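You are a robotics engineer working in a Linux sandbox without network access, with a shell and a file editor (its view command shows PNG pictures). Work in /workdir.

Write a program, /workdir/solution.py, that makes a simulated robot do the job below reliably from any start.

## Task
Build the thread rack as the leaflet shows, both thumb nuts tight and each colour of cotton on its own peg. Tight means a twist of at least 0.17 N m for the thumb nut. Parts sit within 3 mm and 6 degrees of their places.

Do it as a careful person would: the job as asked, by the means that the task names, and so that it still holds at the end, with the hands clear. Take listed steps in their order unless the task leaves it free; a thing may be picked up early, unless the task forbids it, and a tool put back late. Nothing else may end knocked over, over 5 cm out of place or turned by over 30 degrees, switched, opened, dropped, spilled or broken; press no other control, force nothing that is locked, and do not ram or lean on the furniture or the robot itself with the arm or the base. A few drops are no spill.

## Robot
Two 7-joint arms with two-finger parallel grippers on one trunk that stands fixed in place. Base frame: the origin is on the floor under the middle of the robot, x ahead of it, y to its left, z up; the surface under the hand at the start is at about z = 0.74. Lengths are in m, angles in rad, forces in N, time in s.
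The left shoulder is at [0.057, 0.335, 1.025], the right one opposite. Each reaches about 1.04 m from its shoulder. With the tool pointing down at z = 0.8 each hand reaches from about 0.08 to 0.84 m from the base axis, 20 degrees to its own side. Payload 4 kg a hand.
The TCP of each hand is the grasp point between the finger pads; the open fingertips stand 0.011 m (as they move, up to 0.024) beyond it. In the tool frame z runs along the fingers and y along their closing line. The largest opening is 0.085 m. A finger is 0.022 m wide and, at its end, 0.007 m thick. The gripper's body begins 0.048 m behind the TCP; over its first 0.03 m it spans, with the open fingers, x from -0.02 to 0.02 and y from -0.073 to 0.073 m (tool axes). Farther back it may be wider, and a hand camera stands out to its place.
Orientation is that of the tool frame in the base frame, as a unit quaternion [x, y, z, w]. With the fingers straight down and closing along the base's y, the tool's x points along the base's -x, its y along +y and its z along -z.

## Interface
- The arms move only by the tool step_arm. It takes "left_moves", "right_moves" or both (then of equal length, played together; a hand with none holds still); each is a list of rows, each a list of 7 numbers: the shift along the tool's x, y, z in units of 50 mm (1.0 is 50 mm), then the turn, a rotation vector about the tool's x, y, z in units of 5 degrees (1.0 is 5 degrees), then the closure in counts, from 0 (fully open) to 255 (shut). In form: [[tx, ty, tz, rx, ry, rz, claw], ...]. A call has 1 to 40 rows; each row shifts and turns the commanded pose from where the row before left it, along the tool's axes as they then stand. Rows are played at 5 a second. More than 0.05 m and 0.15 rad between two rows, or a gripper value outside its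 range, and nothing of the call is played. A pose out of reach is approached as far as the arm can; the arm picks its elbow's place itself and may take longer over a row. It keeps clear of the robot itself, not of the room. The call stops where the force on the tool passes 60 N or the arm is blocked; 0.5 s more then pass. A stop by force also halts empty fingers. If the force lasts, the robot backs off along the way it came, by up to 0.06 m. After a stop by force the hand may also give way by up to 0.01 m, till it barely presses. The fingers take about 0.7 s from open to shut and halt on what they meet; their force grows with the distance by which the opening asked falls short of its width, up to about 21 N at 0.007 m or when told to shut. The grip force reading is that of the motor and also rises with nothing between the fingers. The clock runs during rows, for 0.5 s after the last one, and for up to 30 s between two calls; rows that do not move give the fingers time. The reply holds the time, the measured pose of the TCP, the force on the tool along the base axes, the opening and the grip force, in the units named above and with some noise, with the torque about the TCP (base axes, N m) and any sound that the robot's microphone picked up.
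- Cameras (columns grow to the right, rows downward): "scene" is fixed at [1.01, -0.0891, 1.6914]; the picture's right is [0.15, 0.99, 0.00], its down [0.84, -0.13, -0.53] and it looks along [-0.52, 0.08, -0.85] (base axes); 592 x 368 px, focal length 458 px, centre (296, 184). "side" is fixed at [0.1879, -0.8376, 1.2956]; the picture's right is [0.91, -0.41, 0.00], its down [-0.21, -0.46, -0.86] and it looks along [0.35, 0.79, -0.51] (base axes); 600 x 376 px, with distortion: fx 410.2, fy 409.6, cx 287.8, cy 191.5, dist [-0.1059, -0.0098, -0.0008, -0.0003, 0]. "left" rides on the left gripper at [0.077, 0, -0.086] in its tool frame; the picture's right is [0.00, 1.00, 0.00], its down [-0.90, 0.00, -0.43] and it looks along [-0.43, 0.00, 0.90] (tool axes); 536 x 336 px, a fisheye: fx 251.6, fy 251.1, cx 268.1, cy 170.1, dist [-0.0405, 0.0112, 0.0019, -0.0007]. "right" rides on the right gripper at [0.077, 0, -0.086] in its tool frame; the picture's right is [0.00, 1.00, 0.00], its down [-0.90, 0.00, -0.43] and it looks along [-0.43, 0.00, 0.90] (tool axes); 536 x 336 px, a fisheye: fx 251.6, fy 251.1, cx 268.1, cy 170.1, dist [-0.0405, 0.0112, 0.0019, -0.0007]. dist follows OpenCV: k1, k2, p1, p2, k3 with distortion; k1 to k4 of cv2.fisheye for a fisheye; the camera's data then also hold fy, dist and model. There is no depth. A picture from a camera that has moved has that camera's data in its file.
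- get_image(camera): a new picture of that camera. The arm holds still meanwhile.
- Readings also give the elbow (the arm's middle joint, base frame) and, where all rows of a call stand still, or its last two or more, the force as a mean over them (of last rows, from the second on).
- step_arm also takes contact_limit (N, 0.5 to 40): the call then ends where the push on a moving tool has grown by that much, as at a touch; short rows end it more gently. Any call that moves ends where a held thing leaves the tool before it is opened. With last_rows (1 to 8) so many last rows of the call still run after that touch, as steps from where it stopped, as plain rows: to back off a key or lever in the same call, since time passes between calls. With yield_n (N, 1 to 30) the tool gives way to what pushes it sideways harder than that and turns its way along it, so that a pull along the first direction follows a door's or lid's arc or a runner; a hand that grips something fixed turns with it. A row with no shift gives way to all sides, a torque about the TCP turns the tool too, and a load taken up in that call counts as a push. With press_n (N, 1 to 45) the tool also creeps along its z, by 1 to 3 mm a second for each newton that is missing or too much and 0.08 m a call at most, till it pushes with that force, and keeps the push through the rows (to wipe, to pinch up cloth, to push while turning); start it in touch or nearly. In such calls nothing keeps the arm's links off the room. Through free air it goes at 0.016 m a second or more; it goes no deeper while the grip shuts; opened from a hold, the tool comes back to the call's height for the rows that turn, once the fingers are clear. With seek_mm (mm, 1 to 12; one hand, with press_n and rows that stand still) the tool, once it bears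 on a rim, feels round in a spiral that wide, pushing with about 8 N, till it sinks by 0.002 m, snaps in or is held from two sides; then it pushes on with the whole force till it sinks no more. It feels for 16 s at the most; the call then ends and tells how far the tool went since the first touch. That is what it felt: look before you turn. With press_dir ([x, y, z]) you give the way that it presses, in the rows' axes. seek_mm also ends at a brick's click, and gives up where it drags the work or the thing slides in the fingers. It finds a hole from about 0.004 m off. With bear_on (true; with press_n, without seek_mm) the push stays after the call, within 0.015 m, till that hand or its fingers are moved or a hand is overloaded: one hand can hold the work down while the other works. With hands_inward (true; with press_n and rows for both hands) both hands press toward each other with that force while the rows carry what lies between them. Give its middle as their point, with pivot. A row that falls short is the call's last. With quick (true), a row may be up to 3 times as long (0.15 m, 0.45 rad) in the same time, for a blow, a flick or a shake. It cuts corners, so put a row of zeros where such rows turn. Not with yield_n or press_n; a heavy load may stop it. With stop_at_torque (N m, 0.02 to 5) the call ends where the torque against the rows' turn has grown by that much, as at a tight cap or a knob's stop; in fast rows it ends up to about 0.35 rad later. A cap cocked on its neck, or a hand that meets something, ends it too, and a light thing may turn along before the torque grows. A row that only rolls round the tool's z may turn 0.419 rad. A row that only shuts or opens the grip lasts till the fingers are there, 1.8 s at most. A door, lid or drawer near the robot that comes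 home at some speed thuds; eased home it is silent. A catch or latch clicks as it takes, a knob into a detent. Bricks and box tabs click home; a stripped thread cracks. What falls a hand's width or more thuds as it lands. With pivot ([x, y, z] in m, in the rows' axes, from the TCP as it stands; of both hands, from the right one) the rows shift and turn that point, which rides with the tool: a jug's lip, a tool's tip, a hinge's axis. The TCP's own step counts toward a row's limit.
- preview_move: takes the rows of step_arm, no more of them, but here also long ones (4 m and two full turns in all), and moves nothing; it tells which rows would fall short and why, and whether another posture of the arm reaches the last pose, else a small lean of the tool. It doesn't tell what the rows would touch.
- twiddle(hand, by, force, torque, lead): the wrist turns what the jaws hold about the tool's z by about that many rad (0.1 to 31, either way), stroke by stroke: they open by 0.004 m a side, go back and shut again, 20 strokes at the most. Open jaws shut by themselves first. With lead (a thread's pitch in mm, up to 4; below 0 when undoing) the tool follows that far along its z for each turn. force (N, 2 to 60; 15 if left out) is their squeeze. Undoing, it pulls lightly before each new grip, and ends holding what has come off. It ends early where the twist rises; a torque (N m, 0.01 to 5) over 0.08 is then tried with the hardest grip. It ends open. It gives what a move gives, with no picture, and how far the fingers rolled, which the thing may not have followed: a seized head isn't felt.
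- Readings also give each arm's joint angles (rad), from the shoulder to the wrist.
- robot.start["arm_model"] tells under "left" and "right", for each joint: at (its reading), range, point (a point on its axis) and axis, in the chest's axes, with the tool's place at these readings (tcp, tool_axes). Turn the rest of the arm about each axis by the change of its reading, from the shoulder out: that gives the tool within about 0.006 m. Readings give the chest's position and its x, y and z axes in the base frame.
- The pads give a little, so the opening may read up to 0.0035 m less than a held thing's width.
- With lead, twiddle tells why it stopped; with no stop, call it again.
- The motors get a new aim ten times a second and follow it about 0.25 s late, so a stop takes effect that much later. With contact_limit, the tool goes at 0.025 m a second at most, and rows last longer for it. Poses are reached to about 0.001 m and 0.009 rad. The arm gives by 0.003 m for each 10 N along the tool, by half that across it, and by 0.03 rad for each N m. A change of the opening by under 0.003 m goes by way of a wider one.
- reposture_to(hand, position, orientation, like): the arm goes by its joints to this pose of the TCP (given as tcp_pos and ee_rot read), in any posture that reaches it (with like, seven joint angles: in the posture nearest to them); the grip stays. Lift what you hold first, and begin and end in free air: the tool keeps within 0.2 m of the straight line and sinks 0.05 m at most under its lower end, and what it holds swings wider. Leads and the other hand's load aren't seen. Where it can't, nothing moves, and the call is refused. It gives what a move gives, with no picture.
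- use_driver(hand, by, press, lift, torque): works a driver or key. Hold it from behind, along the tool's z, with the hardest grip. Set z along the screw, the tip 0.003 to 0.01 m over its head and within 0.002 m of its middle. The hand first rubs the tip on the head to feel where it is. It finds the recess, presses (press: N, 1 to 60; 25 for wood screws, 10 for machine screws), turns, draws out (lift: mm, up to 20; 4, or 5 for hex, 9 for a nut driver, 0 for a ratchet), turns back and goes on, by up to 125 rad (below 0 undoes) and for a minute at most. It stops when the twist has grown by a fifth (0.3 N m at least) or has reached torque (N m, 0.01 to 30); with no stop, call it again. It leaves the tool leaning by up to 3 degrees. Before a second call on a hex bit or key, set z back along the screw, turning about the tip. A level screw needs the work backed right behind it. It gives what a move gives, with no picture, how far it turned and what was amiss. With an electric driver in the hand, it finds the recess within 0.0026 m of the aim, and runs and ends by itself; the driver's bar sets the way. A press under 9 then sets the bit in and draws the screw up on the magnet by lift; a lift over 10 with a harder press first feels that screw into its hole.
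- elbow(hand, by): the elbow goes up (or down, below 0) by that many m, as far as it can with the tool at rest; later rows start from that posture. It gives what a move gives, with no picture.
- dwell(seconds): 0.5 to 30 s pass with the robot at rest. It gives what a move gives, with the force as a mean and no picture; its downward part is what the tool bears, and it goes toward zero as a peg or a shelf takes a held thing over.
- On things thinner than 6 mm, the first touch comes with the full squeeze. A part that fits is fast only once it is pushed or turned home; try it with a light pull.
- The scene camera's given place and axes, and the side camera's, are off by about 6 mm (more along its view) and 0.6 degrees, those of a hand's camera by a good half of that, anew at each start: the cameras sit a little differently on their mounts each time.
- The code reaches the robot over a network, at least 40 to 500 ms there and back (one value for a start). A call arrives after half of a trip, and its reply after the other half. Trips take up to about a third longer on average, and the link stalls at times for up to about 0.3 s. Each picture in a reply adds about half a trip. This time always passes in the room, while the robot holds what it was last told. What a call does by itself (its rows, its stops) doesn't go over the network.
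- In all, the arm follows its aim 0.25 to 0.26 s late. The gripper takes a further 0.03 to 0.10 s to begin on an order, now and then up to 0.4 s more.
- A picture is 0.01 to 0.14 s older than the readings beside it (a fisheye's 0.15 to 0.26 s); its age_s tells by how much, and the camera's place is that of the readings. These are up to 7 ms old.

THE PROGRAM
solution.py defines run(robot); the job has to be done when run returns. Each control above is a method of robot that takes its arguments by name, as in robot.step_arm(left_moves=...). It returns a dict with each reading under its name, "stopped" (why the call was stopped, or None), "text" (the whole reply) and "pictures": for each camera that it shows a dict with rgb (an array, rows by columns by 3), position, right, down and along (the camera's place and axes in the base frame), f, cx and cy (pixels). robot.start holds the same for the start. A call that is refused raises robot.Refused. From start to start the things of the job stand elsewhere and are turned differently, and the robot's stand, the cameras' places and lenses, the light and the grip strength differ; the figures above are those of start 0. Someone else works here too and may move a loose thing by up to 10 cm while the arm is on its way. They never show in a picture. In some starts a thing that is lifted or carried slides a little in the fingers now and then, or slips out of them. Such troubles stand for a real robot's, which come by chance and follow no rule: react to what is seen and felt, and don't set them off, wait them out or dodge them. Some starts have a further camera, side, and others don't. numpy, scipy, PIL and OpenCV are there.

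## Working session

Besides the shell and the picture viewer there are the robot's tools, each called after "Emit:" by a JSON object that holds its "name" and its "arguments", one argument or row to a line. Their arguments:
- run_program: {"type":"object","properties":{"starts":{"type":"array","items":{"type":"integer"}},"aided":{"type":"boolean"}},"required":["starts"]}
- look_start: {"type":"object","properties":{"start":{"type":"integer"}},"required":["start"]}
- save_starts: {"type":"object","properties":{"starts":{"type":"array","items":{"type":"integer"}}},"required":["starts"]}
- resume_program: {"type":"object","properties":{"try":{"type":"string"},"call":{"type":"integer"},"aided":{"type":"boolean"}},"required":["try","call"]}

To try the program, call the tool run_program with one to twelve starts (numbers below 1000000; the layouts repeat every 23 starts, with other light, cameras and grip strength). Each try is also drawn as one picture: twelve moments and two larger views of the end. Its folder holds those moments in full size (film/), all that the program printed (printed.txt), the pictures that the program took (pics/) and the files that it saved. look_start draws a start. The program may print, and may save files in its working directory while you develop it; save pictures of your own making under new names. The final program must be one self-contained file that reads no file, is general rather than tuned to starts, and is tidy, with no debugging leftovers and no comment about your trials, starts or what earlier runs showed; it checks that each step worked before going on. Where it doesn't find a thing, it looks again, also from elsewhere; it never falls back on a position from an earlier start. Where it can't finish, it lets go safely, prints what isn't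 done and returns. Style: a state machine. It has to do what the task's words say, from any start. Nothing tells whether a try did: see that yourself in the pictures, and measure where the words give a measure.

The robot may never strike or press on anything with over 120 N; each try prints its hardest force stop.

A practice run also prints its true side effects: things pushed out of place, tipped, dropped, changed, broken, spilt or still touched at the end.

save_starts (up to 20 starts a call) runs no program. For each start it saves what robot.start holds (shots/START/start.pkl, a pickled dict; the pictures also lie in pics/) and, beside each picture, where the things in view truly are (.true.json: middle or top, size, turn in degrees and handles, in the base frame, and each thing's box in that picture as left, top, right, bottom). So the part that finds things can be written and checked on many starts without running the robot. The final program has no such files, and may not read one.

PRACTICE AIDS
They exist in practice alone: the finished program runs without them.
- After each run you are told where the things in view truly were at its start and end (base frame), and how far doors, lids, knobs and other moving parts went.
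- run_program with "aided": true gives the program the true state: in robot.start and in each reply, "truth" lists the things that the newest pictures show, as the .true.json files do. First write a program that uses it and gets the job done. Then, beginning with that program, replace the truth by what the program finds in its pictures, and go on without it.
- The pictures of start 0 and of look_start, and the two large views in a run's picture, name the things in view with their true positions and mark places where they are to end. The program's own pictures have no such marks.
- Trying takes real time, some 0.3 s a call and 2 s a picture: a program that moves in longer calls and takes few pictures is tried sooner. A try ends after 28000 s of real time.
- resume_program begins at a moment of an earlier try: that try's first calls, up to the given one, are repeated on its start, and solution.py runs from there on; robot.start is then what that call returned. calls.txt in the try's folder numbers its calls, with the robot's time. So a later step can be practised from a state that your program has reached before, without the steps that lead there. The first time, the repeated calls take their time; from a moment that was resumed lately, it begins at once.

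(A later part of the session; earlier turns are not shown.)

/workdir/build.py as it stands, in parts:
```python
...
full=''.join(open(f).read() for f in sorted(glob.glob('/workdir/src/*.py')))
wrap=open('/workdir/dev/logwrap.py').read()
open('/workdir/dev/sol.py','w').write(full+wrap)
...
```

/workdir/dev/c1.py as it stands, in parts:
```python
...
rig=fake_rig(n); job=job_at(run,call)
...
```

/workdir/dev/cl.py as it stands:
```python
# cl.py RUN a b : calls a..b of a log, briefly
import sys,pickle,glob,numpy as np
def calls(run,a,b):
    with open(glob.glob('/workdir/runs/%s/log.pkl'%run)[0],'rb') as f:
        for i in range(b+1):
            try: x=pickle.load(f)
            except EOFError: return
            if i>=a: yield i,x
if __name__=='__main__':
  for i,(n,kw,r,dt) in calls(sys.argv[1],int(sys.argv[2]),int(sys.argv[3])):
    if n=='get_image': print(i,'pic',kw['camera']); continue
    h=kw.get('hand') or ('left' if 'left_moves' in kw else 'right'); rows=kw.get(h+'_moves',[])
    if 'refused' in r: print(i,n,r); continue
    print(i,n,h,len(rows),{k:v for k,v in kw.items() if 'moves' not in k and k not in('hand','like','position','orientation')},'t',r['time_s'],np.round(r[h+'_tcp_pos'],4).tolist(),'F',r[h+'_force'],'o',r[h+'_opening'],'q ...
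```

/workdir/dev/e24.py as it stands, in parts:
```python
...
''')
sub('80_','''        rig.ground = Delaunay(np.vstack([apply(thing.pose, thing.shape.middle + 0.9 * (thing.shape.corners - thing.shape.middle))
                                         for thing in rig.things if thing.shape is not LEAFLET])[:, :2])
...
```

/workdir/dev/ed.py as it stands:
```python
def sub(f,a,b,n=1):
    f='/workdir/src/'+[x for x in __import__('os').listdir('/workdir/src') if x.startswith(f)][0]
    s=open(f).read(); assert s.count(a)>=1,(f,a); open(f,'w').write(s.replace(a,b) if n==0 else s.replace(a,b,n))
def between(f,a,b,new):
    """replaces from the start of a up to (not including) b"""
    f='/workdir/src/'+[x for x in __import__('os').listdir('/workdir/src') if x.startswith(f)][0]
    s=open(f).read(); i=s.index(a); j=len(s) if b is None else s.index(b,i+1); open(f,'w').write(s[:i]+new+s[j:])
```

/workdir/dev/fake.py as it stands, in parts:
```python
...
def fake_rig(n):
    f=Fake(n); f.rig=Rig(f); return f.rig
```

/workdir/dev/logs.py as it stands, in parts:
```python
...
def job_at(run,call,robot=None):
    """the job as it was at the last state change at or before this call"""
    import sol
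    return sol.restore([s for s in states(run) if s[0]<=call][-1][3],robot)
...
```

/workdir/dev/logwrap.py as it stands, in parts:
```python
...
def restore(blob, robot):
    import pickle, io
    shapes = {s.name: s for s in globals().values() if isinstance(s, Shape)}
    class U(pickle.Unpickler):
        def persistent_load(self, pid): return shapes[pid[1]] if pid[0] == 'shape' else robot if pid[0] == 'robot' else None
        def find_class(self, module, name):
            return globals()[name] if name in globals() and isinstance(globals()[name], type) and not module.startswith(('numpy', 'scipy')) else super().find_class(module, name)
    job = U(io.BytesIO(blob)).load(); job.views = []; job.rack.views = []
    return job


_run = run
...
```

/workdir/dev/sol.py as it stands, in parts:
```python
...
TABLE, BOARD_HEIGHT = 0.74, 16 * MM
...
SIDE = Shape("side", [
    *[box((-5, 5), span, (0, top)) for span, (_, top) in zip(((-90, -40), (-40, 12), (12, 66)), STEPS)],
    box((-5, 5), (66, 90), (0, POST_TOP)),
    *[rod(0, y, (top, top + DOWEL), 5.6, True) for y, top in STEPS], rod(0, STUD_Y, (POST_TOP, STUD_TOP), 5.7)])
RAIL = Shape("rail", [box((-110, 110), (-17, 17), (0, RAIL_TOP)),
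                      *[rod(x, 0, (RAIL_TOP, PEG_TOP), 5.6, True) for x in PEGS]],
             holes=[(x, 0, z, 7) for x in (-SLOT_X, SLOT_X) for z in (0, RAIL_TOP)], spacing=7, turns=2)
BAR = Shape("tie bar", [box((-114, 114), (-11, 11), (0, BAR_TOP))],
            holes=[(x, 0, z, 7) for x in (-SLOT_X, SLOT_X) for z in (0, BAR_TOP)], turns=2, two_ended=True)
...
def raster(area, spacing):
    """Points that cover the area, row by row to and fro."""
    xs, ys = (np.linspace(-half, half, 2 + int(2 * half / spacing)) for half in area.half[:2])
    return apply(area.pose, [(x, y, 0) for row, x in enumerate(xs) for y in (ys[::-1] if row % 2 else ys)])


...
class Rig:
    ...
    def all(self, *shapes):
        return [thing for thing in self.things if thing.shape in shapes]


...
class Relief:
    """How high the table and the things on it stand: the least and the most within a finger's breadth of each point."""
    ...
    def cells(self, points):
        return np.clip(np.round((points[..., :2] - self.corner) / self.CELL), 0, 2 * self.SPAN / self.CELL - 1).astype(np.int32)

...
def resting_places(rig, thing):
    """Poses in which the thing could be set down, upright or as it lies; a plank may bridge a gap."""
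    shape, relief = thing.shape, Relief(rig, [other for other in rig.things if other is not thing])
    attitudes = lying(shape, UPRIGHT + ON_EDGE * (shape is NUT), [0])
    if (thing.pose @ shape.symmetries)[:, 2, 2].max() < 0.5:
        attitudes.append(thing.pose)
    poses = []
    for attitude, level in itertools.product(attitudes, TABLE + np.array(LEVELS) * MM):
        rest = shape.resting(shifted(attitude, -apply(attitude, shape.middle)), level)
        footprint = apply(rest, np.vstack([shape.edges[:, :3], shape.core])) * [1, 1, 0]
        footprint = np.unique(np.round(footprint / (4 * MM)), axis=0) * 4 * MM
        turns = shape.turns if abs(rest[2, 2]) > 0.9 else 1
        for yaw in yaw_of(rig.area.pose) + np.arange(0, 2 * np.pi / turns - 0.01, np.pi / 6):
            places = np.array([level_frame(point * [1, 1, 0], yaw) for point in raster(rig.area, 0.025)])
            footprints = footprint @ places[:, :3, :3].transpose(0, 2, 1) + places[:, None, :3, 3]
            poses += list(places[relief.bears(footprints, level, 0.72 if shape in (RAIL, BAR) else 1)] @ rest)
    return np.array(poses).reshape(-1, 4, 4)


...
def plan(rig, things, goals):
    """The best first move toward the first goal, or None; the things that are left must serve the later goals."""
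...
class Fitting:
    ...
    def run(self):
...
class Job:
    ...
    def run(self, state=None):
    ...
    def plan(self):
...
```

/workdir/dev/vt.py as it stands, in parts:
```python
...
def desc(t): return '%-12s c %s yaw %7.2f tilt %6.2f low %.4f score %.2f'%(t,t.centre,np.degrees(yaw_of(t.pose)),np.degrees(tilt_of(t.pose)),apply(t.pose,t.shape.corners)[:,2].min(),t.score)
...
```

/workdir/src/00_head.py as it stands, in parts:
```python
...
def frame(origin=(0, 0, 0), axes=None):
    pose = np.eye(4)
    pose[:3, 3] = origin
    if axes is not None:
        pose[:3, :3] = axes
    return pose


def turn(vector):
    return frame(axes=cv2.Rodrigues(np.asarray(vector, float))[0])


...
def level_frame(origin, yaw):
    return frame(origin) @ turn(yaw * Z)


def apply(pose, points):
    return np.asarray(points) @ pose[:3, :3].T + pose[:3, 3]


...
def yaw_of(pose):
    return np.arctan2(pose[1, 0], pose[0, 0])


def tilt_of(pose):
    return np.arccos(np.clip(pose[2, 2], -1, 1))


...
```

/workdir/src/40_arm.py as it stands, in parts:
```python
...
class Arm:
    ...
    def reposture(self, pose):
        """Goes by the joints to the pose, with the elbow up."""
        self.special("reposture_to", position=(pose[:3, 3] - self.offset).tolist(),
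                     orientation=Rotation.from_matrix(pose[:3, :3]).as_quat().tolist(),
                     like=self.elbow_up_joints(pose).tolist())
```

```bash
cd /workdir/dev; python3 - <<'E'
import re
s=open('logwrap.py').read()
s=s.replace("job.views = []; job.rack.views = []\n","job.views = []; job.rack.views = []\n    if hasattr(job.rig.ground, 'points'): job.rig.ground = np.c_[job.rig.ground.points, np.full(len(job.rig.ground.points), TABLE)]\n    for h in job.rig.hands: h.side = np.sign(h.shoulder[1])\n")
open('logwrap.py','w').write(s)
import glob
for f in glob.glob('*.py'):
    s=open(f).read()
    if 'Delaunay(' in s and f not in('e24.py',) and not f.startswith('e'): print(f,[l.strip()[:150] for l in s.splitlines() if 'Delaunay(' in l])
E
cat q16.py | head -30; cat c1.py; grep -n "==" ../runs/020_start27/notes.txt | tail -32 | head -12 | cut -c1-120
```

```text
q16.py ['rig.ground=Delaunay([t.centre[:2] for t in K]); return rig']
pl.py ['rig.ground=Delaunay(np.vstack([apply(thing.pose, thing.shape.middle + 0.9 * (thing.shape.corners - thing.shape.middle)) for thing in rig.things if thi']
from fake import *
def setup(s):
    c,V,K=cached_all(s); rig=fake_rig(s); rig.things=K
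    for h in rig.hands: h.reposture(h.stance(1.35*np.sign(h.shoulder[1]),.36,1.15))
    for t in rig.all(NUT):
        if tilt_of(t.pose)>3: t.pose=NUT.resting(t.pose,TABLE)
    rig.area=area_round(np.vstack([apply(t.pose,t.shape.corners) for t in rig.all(BASE,BOARD)]),.05)
    rig.ground=Delaunay([t.centre[:2] for t in K]); return rig
if __name__=='__main__':
  t0=time.time(); print([(s.name,len(grips_of(s).costs)) for s in (REEL,NUT,RAIL,BAR,SIDE)],time.time()-t0)
  for s in map(int,sys.argv[1:]):
    rig=setup(s); S=leaflet_steps(); S[0].part=rig.all(BASE)[0]; out=[]; T0=time.time()
    for st in S[1:]:
        for k in range(4):
            t0=time.time(); m=plan(rig,[t for t in rig.all(st.shape) if not t.placed and t.colour==st.colour],st.goal)
            if m is None: out.append(st.name+' NONE'); break
            out.append('%s %s %.1f p%.0f%s%s'%(st.name.replace(' reel',''),m.hand.name[0],m.cost,np.degrees(np.pi-tilt_of(m.grasp)),' (%.1fs)'%(time.time()-t0) if time.time()-t0>1 else '','' if m.stop is None else ' via%s t%.0f'%(m.stop[:3,3].round(2),np.degrees(tilt_of(m.stop)))))
            if m.stop is None: m.thing.pose=st.goal; m.thing.placed=True; st.part=m.thing; break
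            m.thing.pose=m.stop
        if st.part is None: st.part=Thing(st.shape,st.goal)
    print(s,'%.0fs'%(time.time()-T0),' | '.join(out))
from pl import *
run,call=sys.argv[1],int(sys.argv[2]); n=int(run.split('start')[1])%23
rig=fake_rig(n); job=job_at(run,call)
for h in rig.hands: h.reposture(h.berth)
rig.things,rig.area,rig.ground=job.rig.things,job.rig.area,job.rig.ground
print([ (h.shoulder,g.shoulder) for h,g in zip(rig.hands,job.rig.hands)])
for h,g in zip(rig.hands,job.rig.hands): h.shoulder=g.shoulder
t=[t for t in rig.all(NUT) if not t.placed][0]; print(desc(t)); print(desc(rig.all(LEAFLET)[0]))
G=grips_of(NUT)
for h in rig.hands:
    o=Options(h,t,t.pose,G); a=np.isfinite(o.awkward); print(h.name,'reach',a.sum(),'tips',np.isfinite(o.cost).sum())
    r,c=np.nonzero(np.isfinite(o.cost))
    for i in np.argsort(o.cost[r,c]+G.costs[r])[:12]:
        P=o.poses[r[i],c[i]][None]; b=h.body(G.jaws[r[i],1])
        print(' pitch %.0f yaw %.0f cost %.1f'%(np.degrees(np.pi-tilt_of(P[0])),np.degrees(yaw_of(P[0])),o.cost[r[i],c[i]]+G.costs[r[i]]),np.round([h.clearance(P,b,o.obstacles)[0][0]/MM,h.clearance(P,b,o.obstacles)[1][0]/MM]+[h.clearance(h.raised(backed_off(P),l),b,o.obstacles)[0][0]/MM for l in LIFTS[:7:2]],1),h.posture(P)[0]/MM)
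    o.weigh(r,c,True); print(' whole',np.isfinite(o.cost).sum())
694:1252.2 c621 p230 == start_screwing left thumb nut cpu 122
699:1261.0 c625 p231 == run_down left thumb nut cpu 122
712:1397.5 c649 p231 == tighten left thumb nut cpu 123
716:1421.8 c654 p231 == wrench left thumb nut cpu 123
720:1429.7 c659 p231 == leave_nut left thumb nut cpu 123
721:1433.3 c661 p231 == choose left thumb nut cpu 123
722:1433.3 c661 p231 == plan right thumb nut cpu 123
724:1433.3 c661 p231 == search_all right thumb nut cpu 129
726:1535.2 c721 p259 == choose right thumb nut cpu 130
727:1535.2 c721 p259 == plan right thumb nut cpu 130
729:1535.2 c721 p259 == search_all right thumb nut cpu 136
730:1623.6 c780 p287 == choose right thumb nut cpu 137
```

```bash
cd /workdir/dev; sed -i 's/rig.ground=Delaunay(\[t.centre\[:2\] for t in K\])/rig.ground=np.array([[*t.centre[:2],TABLE] for t in K])/' q16.py; sed -i 's/rig.ground=Delaunay(np.vstack(\(.*\))\[:, :2\])/rig.ground=np.vstack(\1)*[1,1,0]+TABLE*Z/' pl.py; cd ..; python3 build.py --log --nosol; cd dev; cat > c6.py <<'E'
from pl import *
def rig_at(run,call):
    n=int(run.split('start')[1])%23
    rig=fake_rig(n); job=job_at(run,call)
    for h,g in zip(rig.hands,job.rig.hands): h.shoulder=g.shoulder; h.reposture(h.berth)
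    rig.things,rig.area,rig.ground=job.rig.things,job.rig.area,job.rig.ground
    return rig,job
if __name__=='__main__':
    rig,job=rig_at(sys.argv[1],int(sys.argv[2])); st=job.step
    for k in range(5):
        things=[t for t in rig.all(st.shape) if not t.placed and t.colour==st.colour]
        t0=time.time(); m=plan(rig,things,[st.goal])
        if m is None: print('NONE'); break
        print(desc(m.thing),m.hand.name,'%.1f'%m.cost,'pitch %.0f'%np.degrees(np.pi-tilt_of(m.grasp)),None if m.stop is None else (m.stop[:3,3].round(3),round(np.degrees(tilt_of(m.stop)))),'%.1fs'%(time.time()-t0))
        if m.stop is None: break
        m.thing.pose=m.stop
E
python3 c6.py 020_start27 661 2>&1 | tail; cat > c7.py <<'E'
from c6 import *
import cv2
rig,job=rig_at(sys.argv[1],int(sys.argv[2]))
t=[t for t in rig.all(SIDE) if not t.placed][0]
t0=time.time(); R=Relief(rig,[o for o in rig.things if o is not t]); P=resting_places(rig,t); print(len(P),time.time()-t0)
im=cv2.cvtColor(np.clip((R.most-0.72)*3000,0,255).astype(np.uint8),cv2.COLOR_GRAY2BGR)
for p in P:
    c=R.cells(apply(p,np.array([[0,-.09,0],[0,.09,0]]))); cv2.line(im,tuple(map(int,c[0])),tuple(map(int,c[1])),(0,0,255) if p[2,3]<.745 else (0,255,0) if p[2,3]<.76 else (255,0,0),1)
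cv2.imwrite('/workdir/v/a.png',im)
E
python3 c7.py 020_start62 100
```

```text
thumb nut    c [0.8709 0.065  0.7487] yaw    0.00 tilt 180.00 low 0.7400 score 0.67 left 70.6 pitch 30 (array([ 0.595, -0.125,  0.757]), 180) 15.7s
thumb nut    c [ 0.5949 -0.1251  0.7487] yaw  136.48 tilt 180.00 low 0.7400 score 0.67 right 18.6 pitch 15 (array([ 0.817, -0.28 ,  0.769]), 90) 10.4s
thumb nut    c [ 0.8253 -0.2779  0.769 ] yaw  106.48 tilt  90.00 low 0.7560 score 0.67 right 6.9 pitch 15 None 0.3sTraceback (most recent call last):
  File "/workdir/dev/c7.py", line 5, in <module>
    t0=time.time(); R=Relief(rig,[o for o in rig.things if o is not t]); P=resting_places(rig,t); print(len(P),time.time()-t0)
                      ~~~~~~^^^^^^^^^^^^^^^^^^^^^^^^^^^^^^^^^^^^^^^^^^^
  File "/workdir/dev/sol.py", line 1659, in __init__
    self.corner = rig.area.pose[:2, 3] - self.SPAN
                  ^^^^^^^^^^^^^
AttributeError: 'NoneType' object has no attribute 'pose'
```

View /workdir/v/a.png

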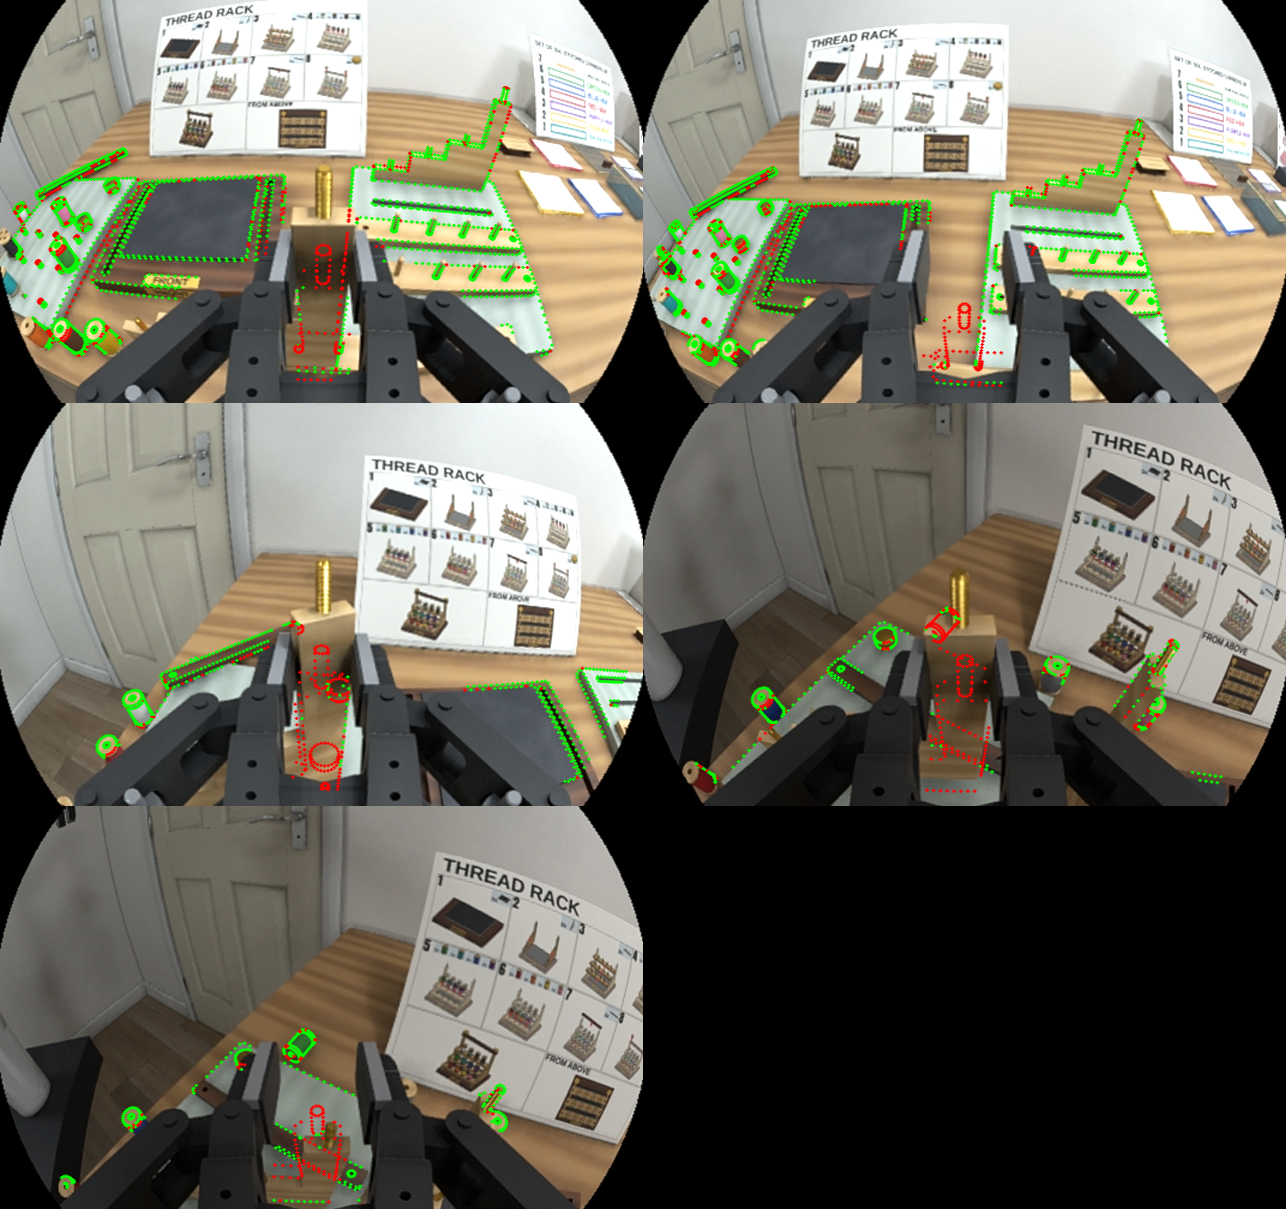

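```bash
cd /workdir/dev; grep -n "== plan" ../runs/020_start62/notes.txt | head -3; python3 c7.py 020_start62 125
```

```text
34: 251.0 c115 p54 == plan left side cpu 41
51: 412.2 c203 p93 == plan left side cpu 82
61: 557.4 c277 p129 == plan left side cpu 114
42 1.1416871547698975
```

View /workdir/v/a.png

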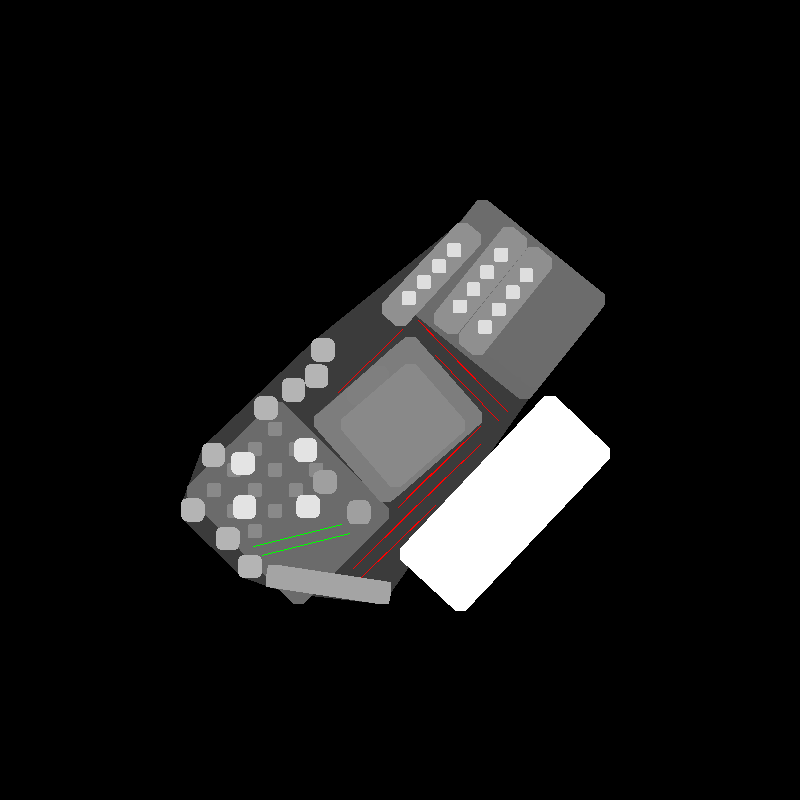

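```bash
cd /workdir/dev; python3 - <<'E'
from ed import *
sub('60_','0.72 if shape in (RAIL, BAR) else 1','0.75 if shape.size > 0.05 else 1')
sub('60_','a plank may bridge a gap','a long one may bridge a gap')
sub('60_','''        turns = shape.turns if abs(rest[2, 2]) > 0.9 else 1
        for yaw in yaw_of(rig.area.pose) + np.arange(0, 2 * np.pi / turns - 0.01, np.pi / 6):
            places = np.array([level_frame(point * [1, 1, 0], yaw) for point in raster(rig.area, 0.025)])
''','''        turns = shape.turns if abs(rest[2, 2]) > 0.9 else 1
        for yaw in yaw_of(rig.area.pose) + np.arange(0, 2 * np.pi / turns - 0.01, np.pi / 6):
            places = spots @ turn(yaw * Z)
''')
sub('60_','''    poses = []
    for attitude, level''','''    spots, poses = np.array([frame(point * [1, 1, 0]) for point in raster(rig.area, 0.025)]), []
    for attitude, level''')
E
cd ..; python3 build.py --log --nosol; cd dev; python3 c7.py 020_start62 116; (python3 pl.py 020_start62 020_start36 020_start34 019_start32 019_start45 > o1.txt 2>&1 &  python3 pl.py 020_start27 020_start28 020_start37 020_start38 020_start43 020_start25 019_start24 019_start23 > o2.txt 2>&1; wait); cat o1.txt o2.txt | cut -c1-900
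```

```text
187 0.2612626552581787
020_start62 25s left side r 7.5 p75 j33 (4s) via[0.72 0.18 0.77] t0 | left side l 1.8 p15 j24 | right side r 11.2 p85 j35 via[0.72 0.11 0.77] t0 | right side r 2.1 p45 j24 | middle rail l 7.0 p45 j43 | top rail l 11.9 p45 j43 (2s) via[0.79 0.25 0.74] t0 | top rail l 3.4 p15 j43 | stroke l 255deg p0 c5 | right thumb nut l 5.2 p45 j35 | stroke l 60deg p30 c15
020_start36 22s right side r 7.5 p75 j33 via[ 0.66 -0.06  0.77] t0 | right side r 1.9 p30 j24 | bottom rail r 5.5 p45 j43 (2s) | stroke l 255deg p0 c5 | right thumb nut l 5.3 p30 j35 | stroke r 75deg p30 c13
020_start34 35s left side r 6.2 p60 j33 (4s) via[ 0.6  -0.    0.77] t0 | left side r 1.8 p15 j24 | right side r 7.9 p75 j33 via[ 0.6  -0.04  0.77] t0 | right side r 3.0 p0 j24 | bottom rail r 7.7 p30 j24 | stroke r 270deg p0 c5 | right thumb nut l 17.9 p15 j35 (9s) via[0.56 0.21 0.77] t90 | right thumb nut l 5.3 p0 j35 | stroke l 255deg p0 c5
019_start32 26s left side l 7.0 p60 j24 | right side r 7.7 p75 j33 (3s) via[0.67 0.03 0.77] t0 | right side l 2.5 p45 j24 | bottom rail r 6.9 p32 j24 | middle rail r 6.1 p45 j43 | top rail r 7.9 p30 j24 | stroke l 255deg p0 c5 | right thumb nut r 5.6 p30 j35 | stroke l 75deg p30 c13
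019_start45 23s left side l 5.1 p60 j24 | right side r 10.3 p75 j35 via[ 0.8  -0.27  0.76] t0 | right side r 2.0 p30 j24 | bottom rail r 5.9 p45 j43 | top rail r 7.9 p44 j24 | tie bar l 5.3 p15 j31 | stroke l 270deg p0 c5 | right thumb nut l 5.2 p45 j35 (3s) | stroke r 45deg p75 c17
020_start27 44s left side l 10.9 p60 j24 | right side r 9.5 p60 j35 via[ 0.7  -0.09  0.77] t0 | right side r 1.9 p30 j24 | middle rail r 5.8 p45 j43 | top rail r 5.9 p30 j43 | tie bar l 6.3 p30 j31 | left thumb nut l 5.1 p30 j35 (12s) | stroke l 135deg p15 c8 | right thumb nut r 12.0 p13 j35 (11s) via[ 0.61 -0.21  0.75] t90 | right thumb nut r 5.2 p0 j35 | stroke r 60deg p30 c15
020_start28 18s bottom rail r 5.4 p45 j43 | middle rail l 6.2 p45 j43 | tie bar l 5.3 p15 j31 | stroke l 285deg p0 c5 | right thumb nut l 18.4 p15 j35 (5s) via[0.54 0.37 0.77] t90 | right thumb nut l 5.6 p0 j35 | stroke l 75deg p30 c13
020_start37 18s bottom rail l 5.6 p45 j43 | middle rail l 6.1 p45 j43 | stroke l 270deg p0 c5 | stroke l 105deg p30 c10
020_start38 18s left side l 5.2 p60 j24 | top rail r 7.8 p30 j24 | stroke l 270deg p0 c5 | right thumb nut l 5.8 p18 j35 | stroke l 75deg p30 c13
020_start43 20s left side l 6.2 p60 j24 | bottom rail l 5.8 p45 j43 | middle rail l 6.0 p45 j43 | teal l 5.1 p15 j35 | stroke l 270deg p0 c5 | right thumb nut l 5.1 p30 j35 | stroke l 105deg p30 c11
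020_start25 12s top rail r 8.0 p30 j24 | stroke l 255deg p0 c5 | right thumb nut l 5.5 p30 j35 | stroke l 75deg p30 c13
019_start24 29s left side l 5.0 p60 j24 (5s) via[ 0.5  -0.03  0.74] t0 | left side r 1.9 p15 j24 | right side l 6.3 p60 j24 (3s) via[ 0.5  -0.03  0.74] t0 | right side l 2.9 p15 j33 | bottom rail r 5.5 p45 j43 | stroke l 270deg p0 c5 | stroke l 270deg p0 c5
019_start23 15s stroke r 270deg p0 c5 | stroke l 135deg p30 c9
```

```bash
mkdir -p /tmp/dryrun; cd /tmp/dryrun; (PYTHONPATH=/workdir/dev python3 /workdir/dev/dry.py 4 2>&1 | tail -8 | cut -c1-200); cd /workdir; grep -E "==|TROUBLE|afresh" runs/020_start34/notes.txt | sed -n 1,30p | cut -c1-140; grep -E "==|TROUBLE|afresh" runs/020_start62/notes.txt | grep -E " c3[01][0-9] " | cut -c1-140; sed -n 210,216p runs/020_start34/calls.txt | cut -c1-120
```

```text
    from fake import *
  File "/workdir/dev/fake.py", line 1, in <module>
    from vt import *
  File "/workdir/dev/vt.py", line 2, in <module>
    from sol import *
  File "/workdir/dev/sol.py", line 12, in <module>
    import cv2
ModuleNotFoundError: No module named 'cv2'
   0.0 c0 p0 == unfold base cpu 1
  19.7 c4 p0 == look_round base cpu 1
  52.9 c26 p10 == survey base cpu 8
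 181.5 c108 p50 == look_closer base cpu 23
 181.5 c108 p50 == choose base cpu 23
 181.5 c108 p50 == plan left side cpu 23
 181.5 c108 p50 == pick left side cpu 30
 222.6 c117 p52 == stop_over left side cpu 30
 239.4 c125 p54 == plan left side cpu 30
 239.4 c125 p54 == pick left side cpu 31
 264.3 c135 p56 == place left side cpu 31
 287.7 c151 p62 == check left side cpu 31
 293.4 c155 p63 == choose left side cpu 31
 293.4 c155 p63 == plan right side cpu 31
 293.4 c155 p63 == pick right side cpu 35
 319.7 c165 p65 == stop_over right side cpu 35
 333.8 c173 p67 == plan right side cpu 35
 333.8 c173 p67 == pick right side cpu 35
 358.9 c183 p69 == place right side cpu 35
 379.4 c196 p74 == check right side cpu 36
 384.9 c200 p75 == choose right side cpu 36
 384.9 c200 p75 == inspect bottom rail cpu 36
 402.7 c212 p81 == choose bottom rail cpu 37
 402.7 c212 p81 == plan bottom rail cpu 37
 402.7 c212 p81 == pick bottom rail cpu 39
 410.9 c213 p81 afresh right [-2.3  0.5 -1.6  1.4 -2.6 -1.8  2.6]
 412.0 c215 p81 TROUBLE reposture_to was refused: it found no way there; nothing moved
 412.0 c215 p81 == choose bottom rail cpu 39
 412.0 c215 p81 == plan bottom rail cpu 39
 412.0 c215 p81 == pick bottom rail cpu 41
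 630.4 c300 p135 == place left side cpu 117
 651.6 c313 p140 == check left side cpu 118
 655.8 c316 p141 == choose left side cpu 118
 655.8 c316 p141 == plan right side cpu 118
 655.8 c316 p141 TROUBLE no right side is in sight
 655.8 c316 p141 == search_all right side cpu 118
 662.2 c319 p141 afresh right [ 0.2  1.3 -1.7  0.8 -1.5 -1.3  3.1]
210 399.9 s get_image
211 402.7 s step_arm
212 402.8 s get_image
213 410.9 s step_arm
214 412.0 s step_arm
215 414.9 s step_arm
216 417.9 s step_arm
```

```bash
cd /tmp/dryrun; (python3 /workdir/dev/dry.py 4 2>&1 | tail -8 | cut -c1-200); cd /workdir; python3 build.py --log --cap=450 --real=900 --resume=020_start34:212:pick
```

```text
4 t 1118 cpu 42
   The rack is built and both thumb nuts are tight.
```

Emit:
{"name": "resume_program", "arguments": {
  "try": "020_start34",
  "call": 212
}}

```text
start 34: the program ran to its end; ended at 452 s after 23 calls; force stops 0; side effects: tr rail2 is still touched; picture: runs/021_start34/film.png
truly, at the start (base frame, m): rack base middle [0.605, -0.052, 0.753], turned 49.0 degrees; red cotton reel middle [0.738, 0.138, 0.76], turned -23.0 degrees; orange cotton reel middle [0.518, 0.083, 0.776], turned -2.0 degrees; yellow cotton reel middle [0.697, 0.102, 0.76], turned -149.0 degrees; pink cotton reel middle [0.432, -0.03, 0.76], turned 38.0 degrees; green cotton reel middle [0.39, 0.179, 0.776], turned 64.0 degrees; teal cotton reel middle [0.605, 0.163, 0.776], turned -121.0 degrees; blue cotton reel middle [0.259, 0.188, 0.76], turned -26.0 degrees; purple cotton reel middle [0.34, 0.21, 0.776], turned 53.0 degrees; white cotton reel middle [0.602, 0.281, 0.76], turned 149.0 degrees; grey cotton reel middle [0.541, 0.367, 0.76], turned -155.0 degrees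; brown cotton reel middle [0.499, 0.14, 0.776], turned -95.0 degrees; black cotton reel middle [0.453, 0.099, 0.776], turned -146.0 degrees; dark tie bar middle [0.491, 0.216, 0.761], turned -45.0 degrees; stepped side middle [0.911, -0.178, 0.836], turned -144.0 degrees; stepped side middle [0.957, -0.145, 0.836], turned -144.0 degrees
truly, at the end (base frame, m): rack base middle [0.605, -0.052, 0.753], turned 49.0 degrees; red cotton reel middle [0.738, 0.138, 0.76], turned -23.0 degrees; orange cotton reel middle [0.518, 0.083, 0.776], turned -2.0 degrees; yellow cotton reel middle [0.697, 0.102, 0.76], turned -149.0 degrees; pink cotton reel middle [0.432, -0.03, 0.76], turned 38.0 degrees; green cotton reel middle [0.39, 0.179, 0.776], turned 64.0 degrees; teal cotton reel middle [0.605, 0.163, 0.776], turned -121.0 degrees; blue cotton reel middle [0.259, 0.188, 0.76], turned -26.0 degrees; purple cotton reel middle [0.34, 0.21, 0.776], turned 53.0 degrees; white cotton reel middle [0.602, 0.281, 0.76], turned 149.0 degrees; grey cotton reel middle [0.541, 0.367, 0.76], turned -155.0 degrees; brown cotton reel middle [0.499, 0.14, 0.776], turned -95.0 degrees; black cotton reel middle [0.453, 0.099, 0.776], turned -146.0 degrees; dark tie bar middle [0.491, 0.216, 0.761], turned -45.0 degrees; stepped side middle [0.54, -0.128, 0.842], turned 49.0 degrees; stepped side middle [0.671, 0.023, 0.842], turned 49.0 degrees
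CAP [452.2, 24, 6]
```

```bash
cd /workdir/dev; python3 cl.py 021_start34 1 9 | cut -c1-220; head -12 ../runs/021_start34/notes.txt | cut -c1-200
```

```text
1 step_arm left 24 {} t 408.4 [0.1396, 0.6809, 1.1503] F [0.0, 0.8, 0.9] o 0.0234 q [-1.75, 0.13, -0.47, 1.4, 0.06, 1.62, -0.06]  
2 reposture_to {'refused': 'it found no way there; nothing moved'}
3 reposture_to right 0 {} t 417.6 [0.4012, -0.9977, 1.2499] F [0.1, 0.1, -0.5] o 0.0323 q [-1.09, 0.37, 0.01, 1.38, -0.03, 0.2, 0.02]  
4 step_arm right 37 {} t 425.9 [0.8432, -0.2489, 0.8583] F [-0.3, -0.1, 0.3] o 0.0231 q [-0.18, 1.06, -0.48, 0.98, 0.22, 0.68, 0.44]  
5 step_arm right 3 {} t 427.1 [0.8373, -0.202, 0.84] F [0.5, -0.2, 0.3] o 0.0231 q [-0.12, 1.1, -0.49, 0.92, 0.22, 0.73, 0.48]  
6 pic right
7 step_arm right 10 {'contact_limit': 4} t 430.0 [0.8391, -0.2047, 0.7973] F [-0.4, -0.8, 0.1] o 0.0231 q [-0.13, 1.16, -0.48, 0.94, 0.23, 0.66, 0.49]  
8 step_arm right 3 {'contact_limit': 4} t 431.3 [0.8391, -0.2037, 0.7991] F [-0.3, 0.2, 0.0] o 0.0231 q [-0.13, 1.16, -0.48, 0.94, 0.23, 0.66, 0.49]  
9 step_arm right 1 {} t 432.4 [0.8385, -0.2041, 0.7986] F [-0.3, 0.6, 0.8] o 0.0059 q [-0.13, 1.16, -0.49, 0.95, 0.23, 0.64, 0.49]  
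   0.0 c0 p0 == pick bottom rail cpu 1
 408.4 c1 p0 afresh right [-2.3  0.5 -1.6  1.4 -2.6 -1.8  2.6]
 427.1 c6 p1 confirm rail 0.77 0.77 155 [ 0.1 -0.4  0.  -0.  -0.  -0.1]
 430.0 c7 p1 down None [-0.6  1.6  1.4 -0.2 -0.2  0.1] [-0.4 -0.8  0.1]
 431.3 c8 p1   homed [ 0.8  0.8  0.2 -0.2 -0.2  0.1] [-0.3  0.2  0. ]
 432.4 c9 p1 shut 5.90 [-0.2 -0.2  0.1]
 434.6 c11 p2 hold rail firm 0.73 141 [ 0.1 -0.  -0.1 -0.2  0.  -0.2] loose 0.76 143 [ 0.4  0.1 -0.6  0.  -0.2 -0. ]
 434.6 c11 p2 == place bottom rail cpu 1
 438.9 c14 p3 hold rail firm 0.78 142 [ 0.1 -0.1 -0.1 -0.2  0.  -0.1] loose 0.81 143 [ 0.5  0.1 -0.7  0.   0.4 -0. ]
 438.9 c14 p3 locate 0.57 106 [ 0.7 -0.3  0.  -0.  -0.   0.2]
 438.9 c14 p3   refit left side 0.54 38 [-0.4  0.4  0.  -0.  -0.3 -0. ] off [0.4 0.3 0.  0.3 0.3 0. ]
 438.9 c14 p3   refit right side 0.34 11 [ 0.1 -0.   0.  -0.   0.1  0. ] off [ 0.3 -0.1 -0.   0.3 -0.1  0. ]
```

```bash
cd /workdir; python3 build.py --log --cap=2800 --real=5500; rm -rf /tmp/src_022; cp -r src /tmp/src_022
```

```text
(no output)
```

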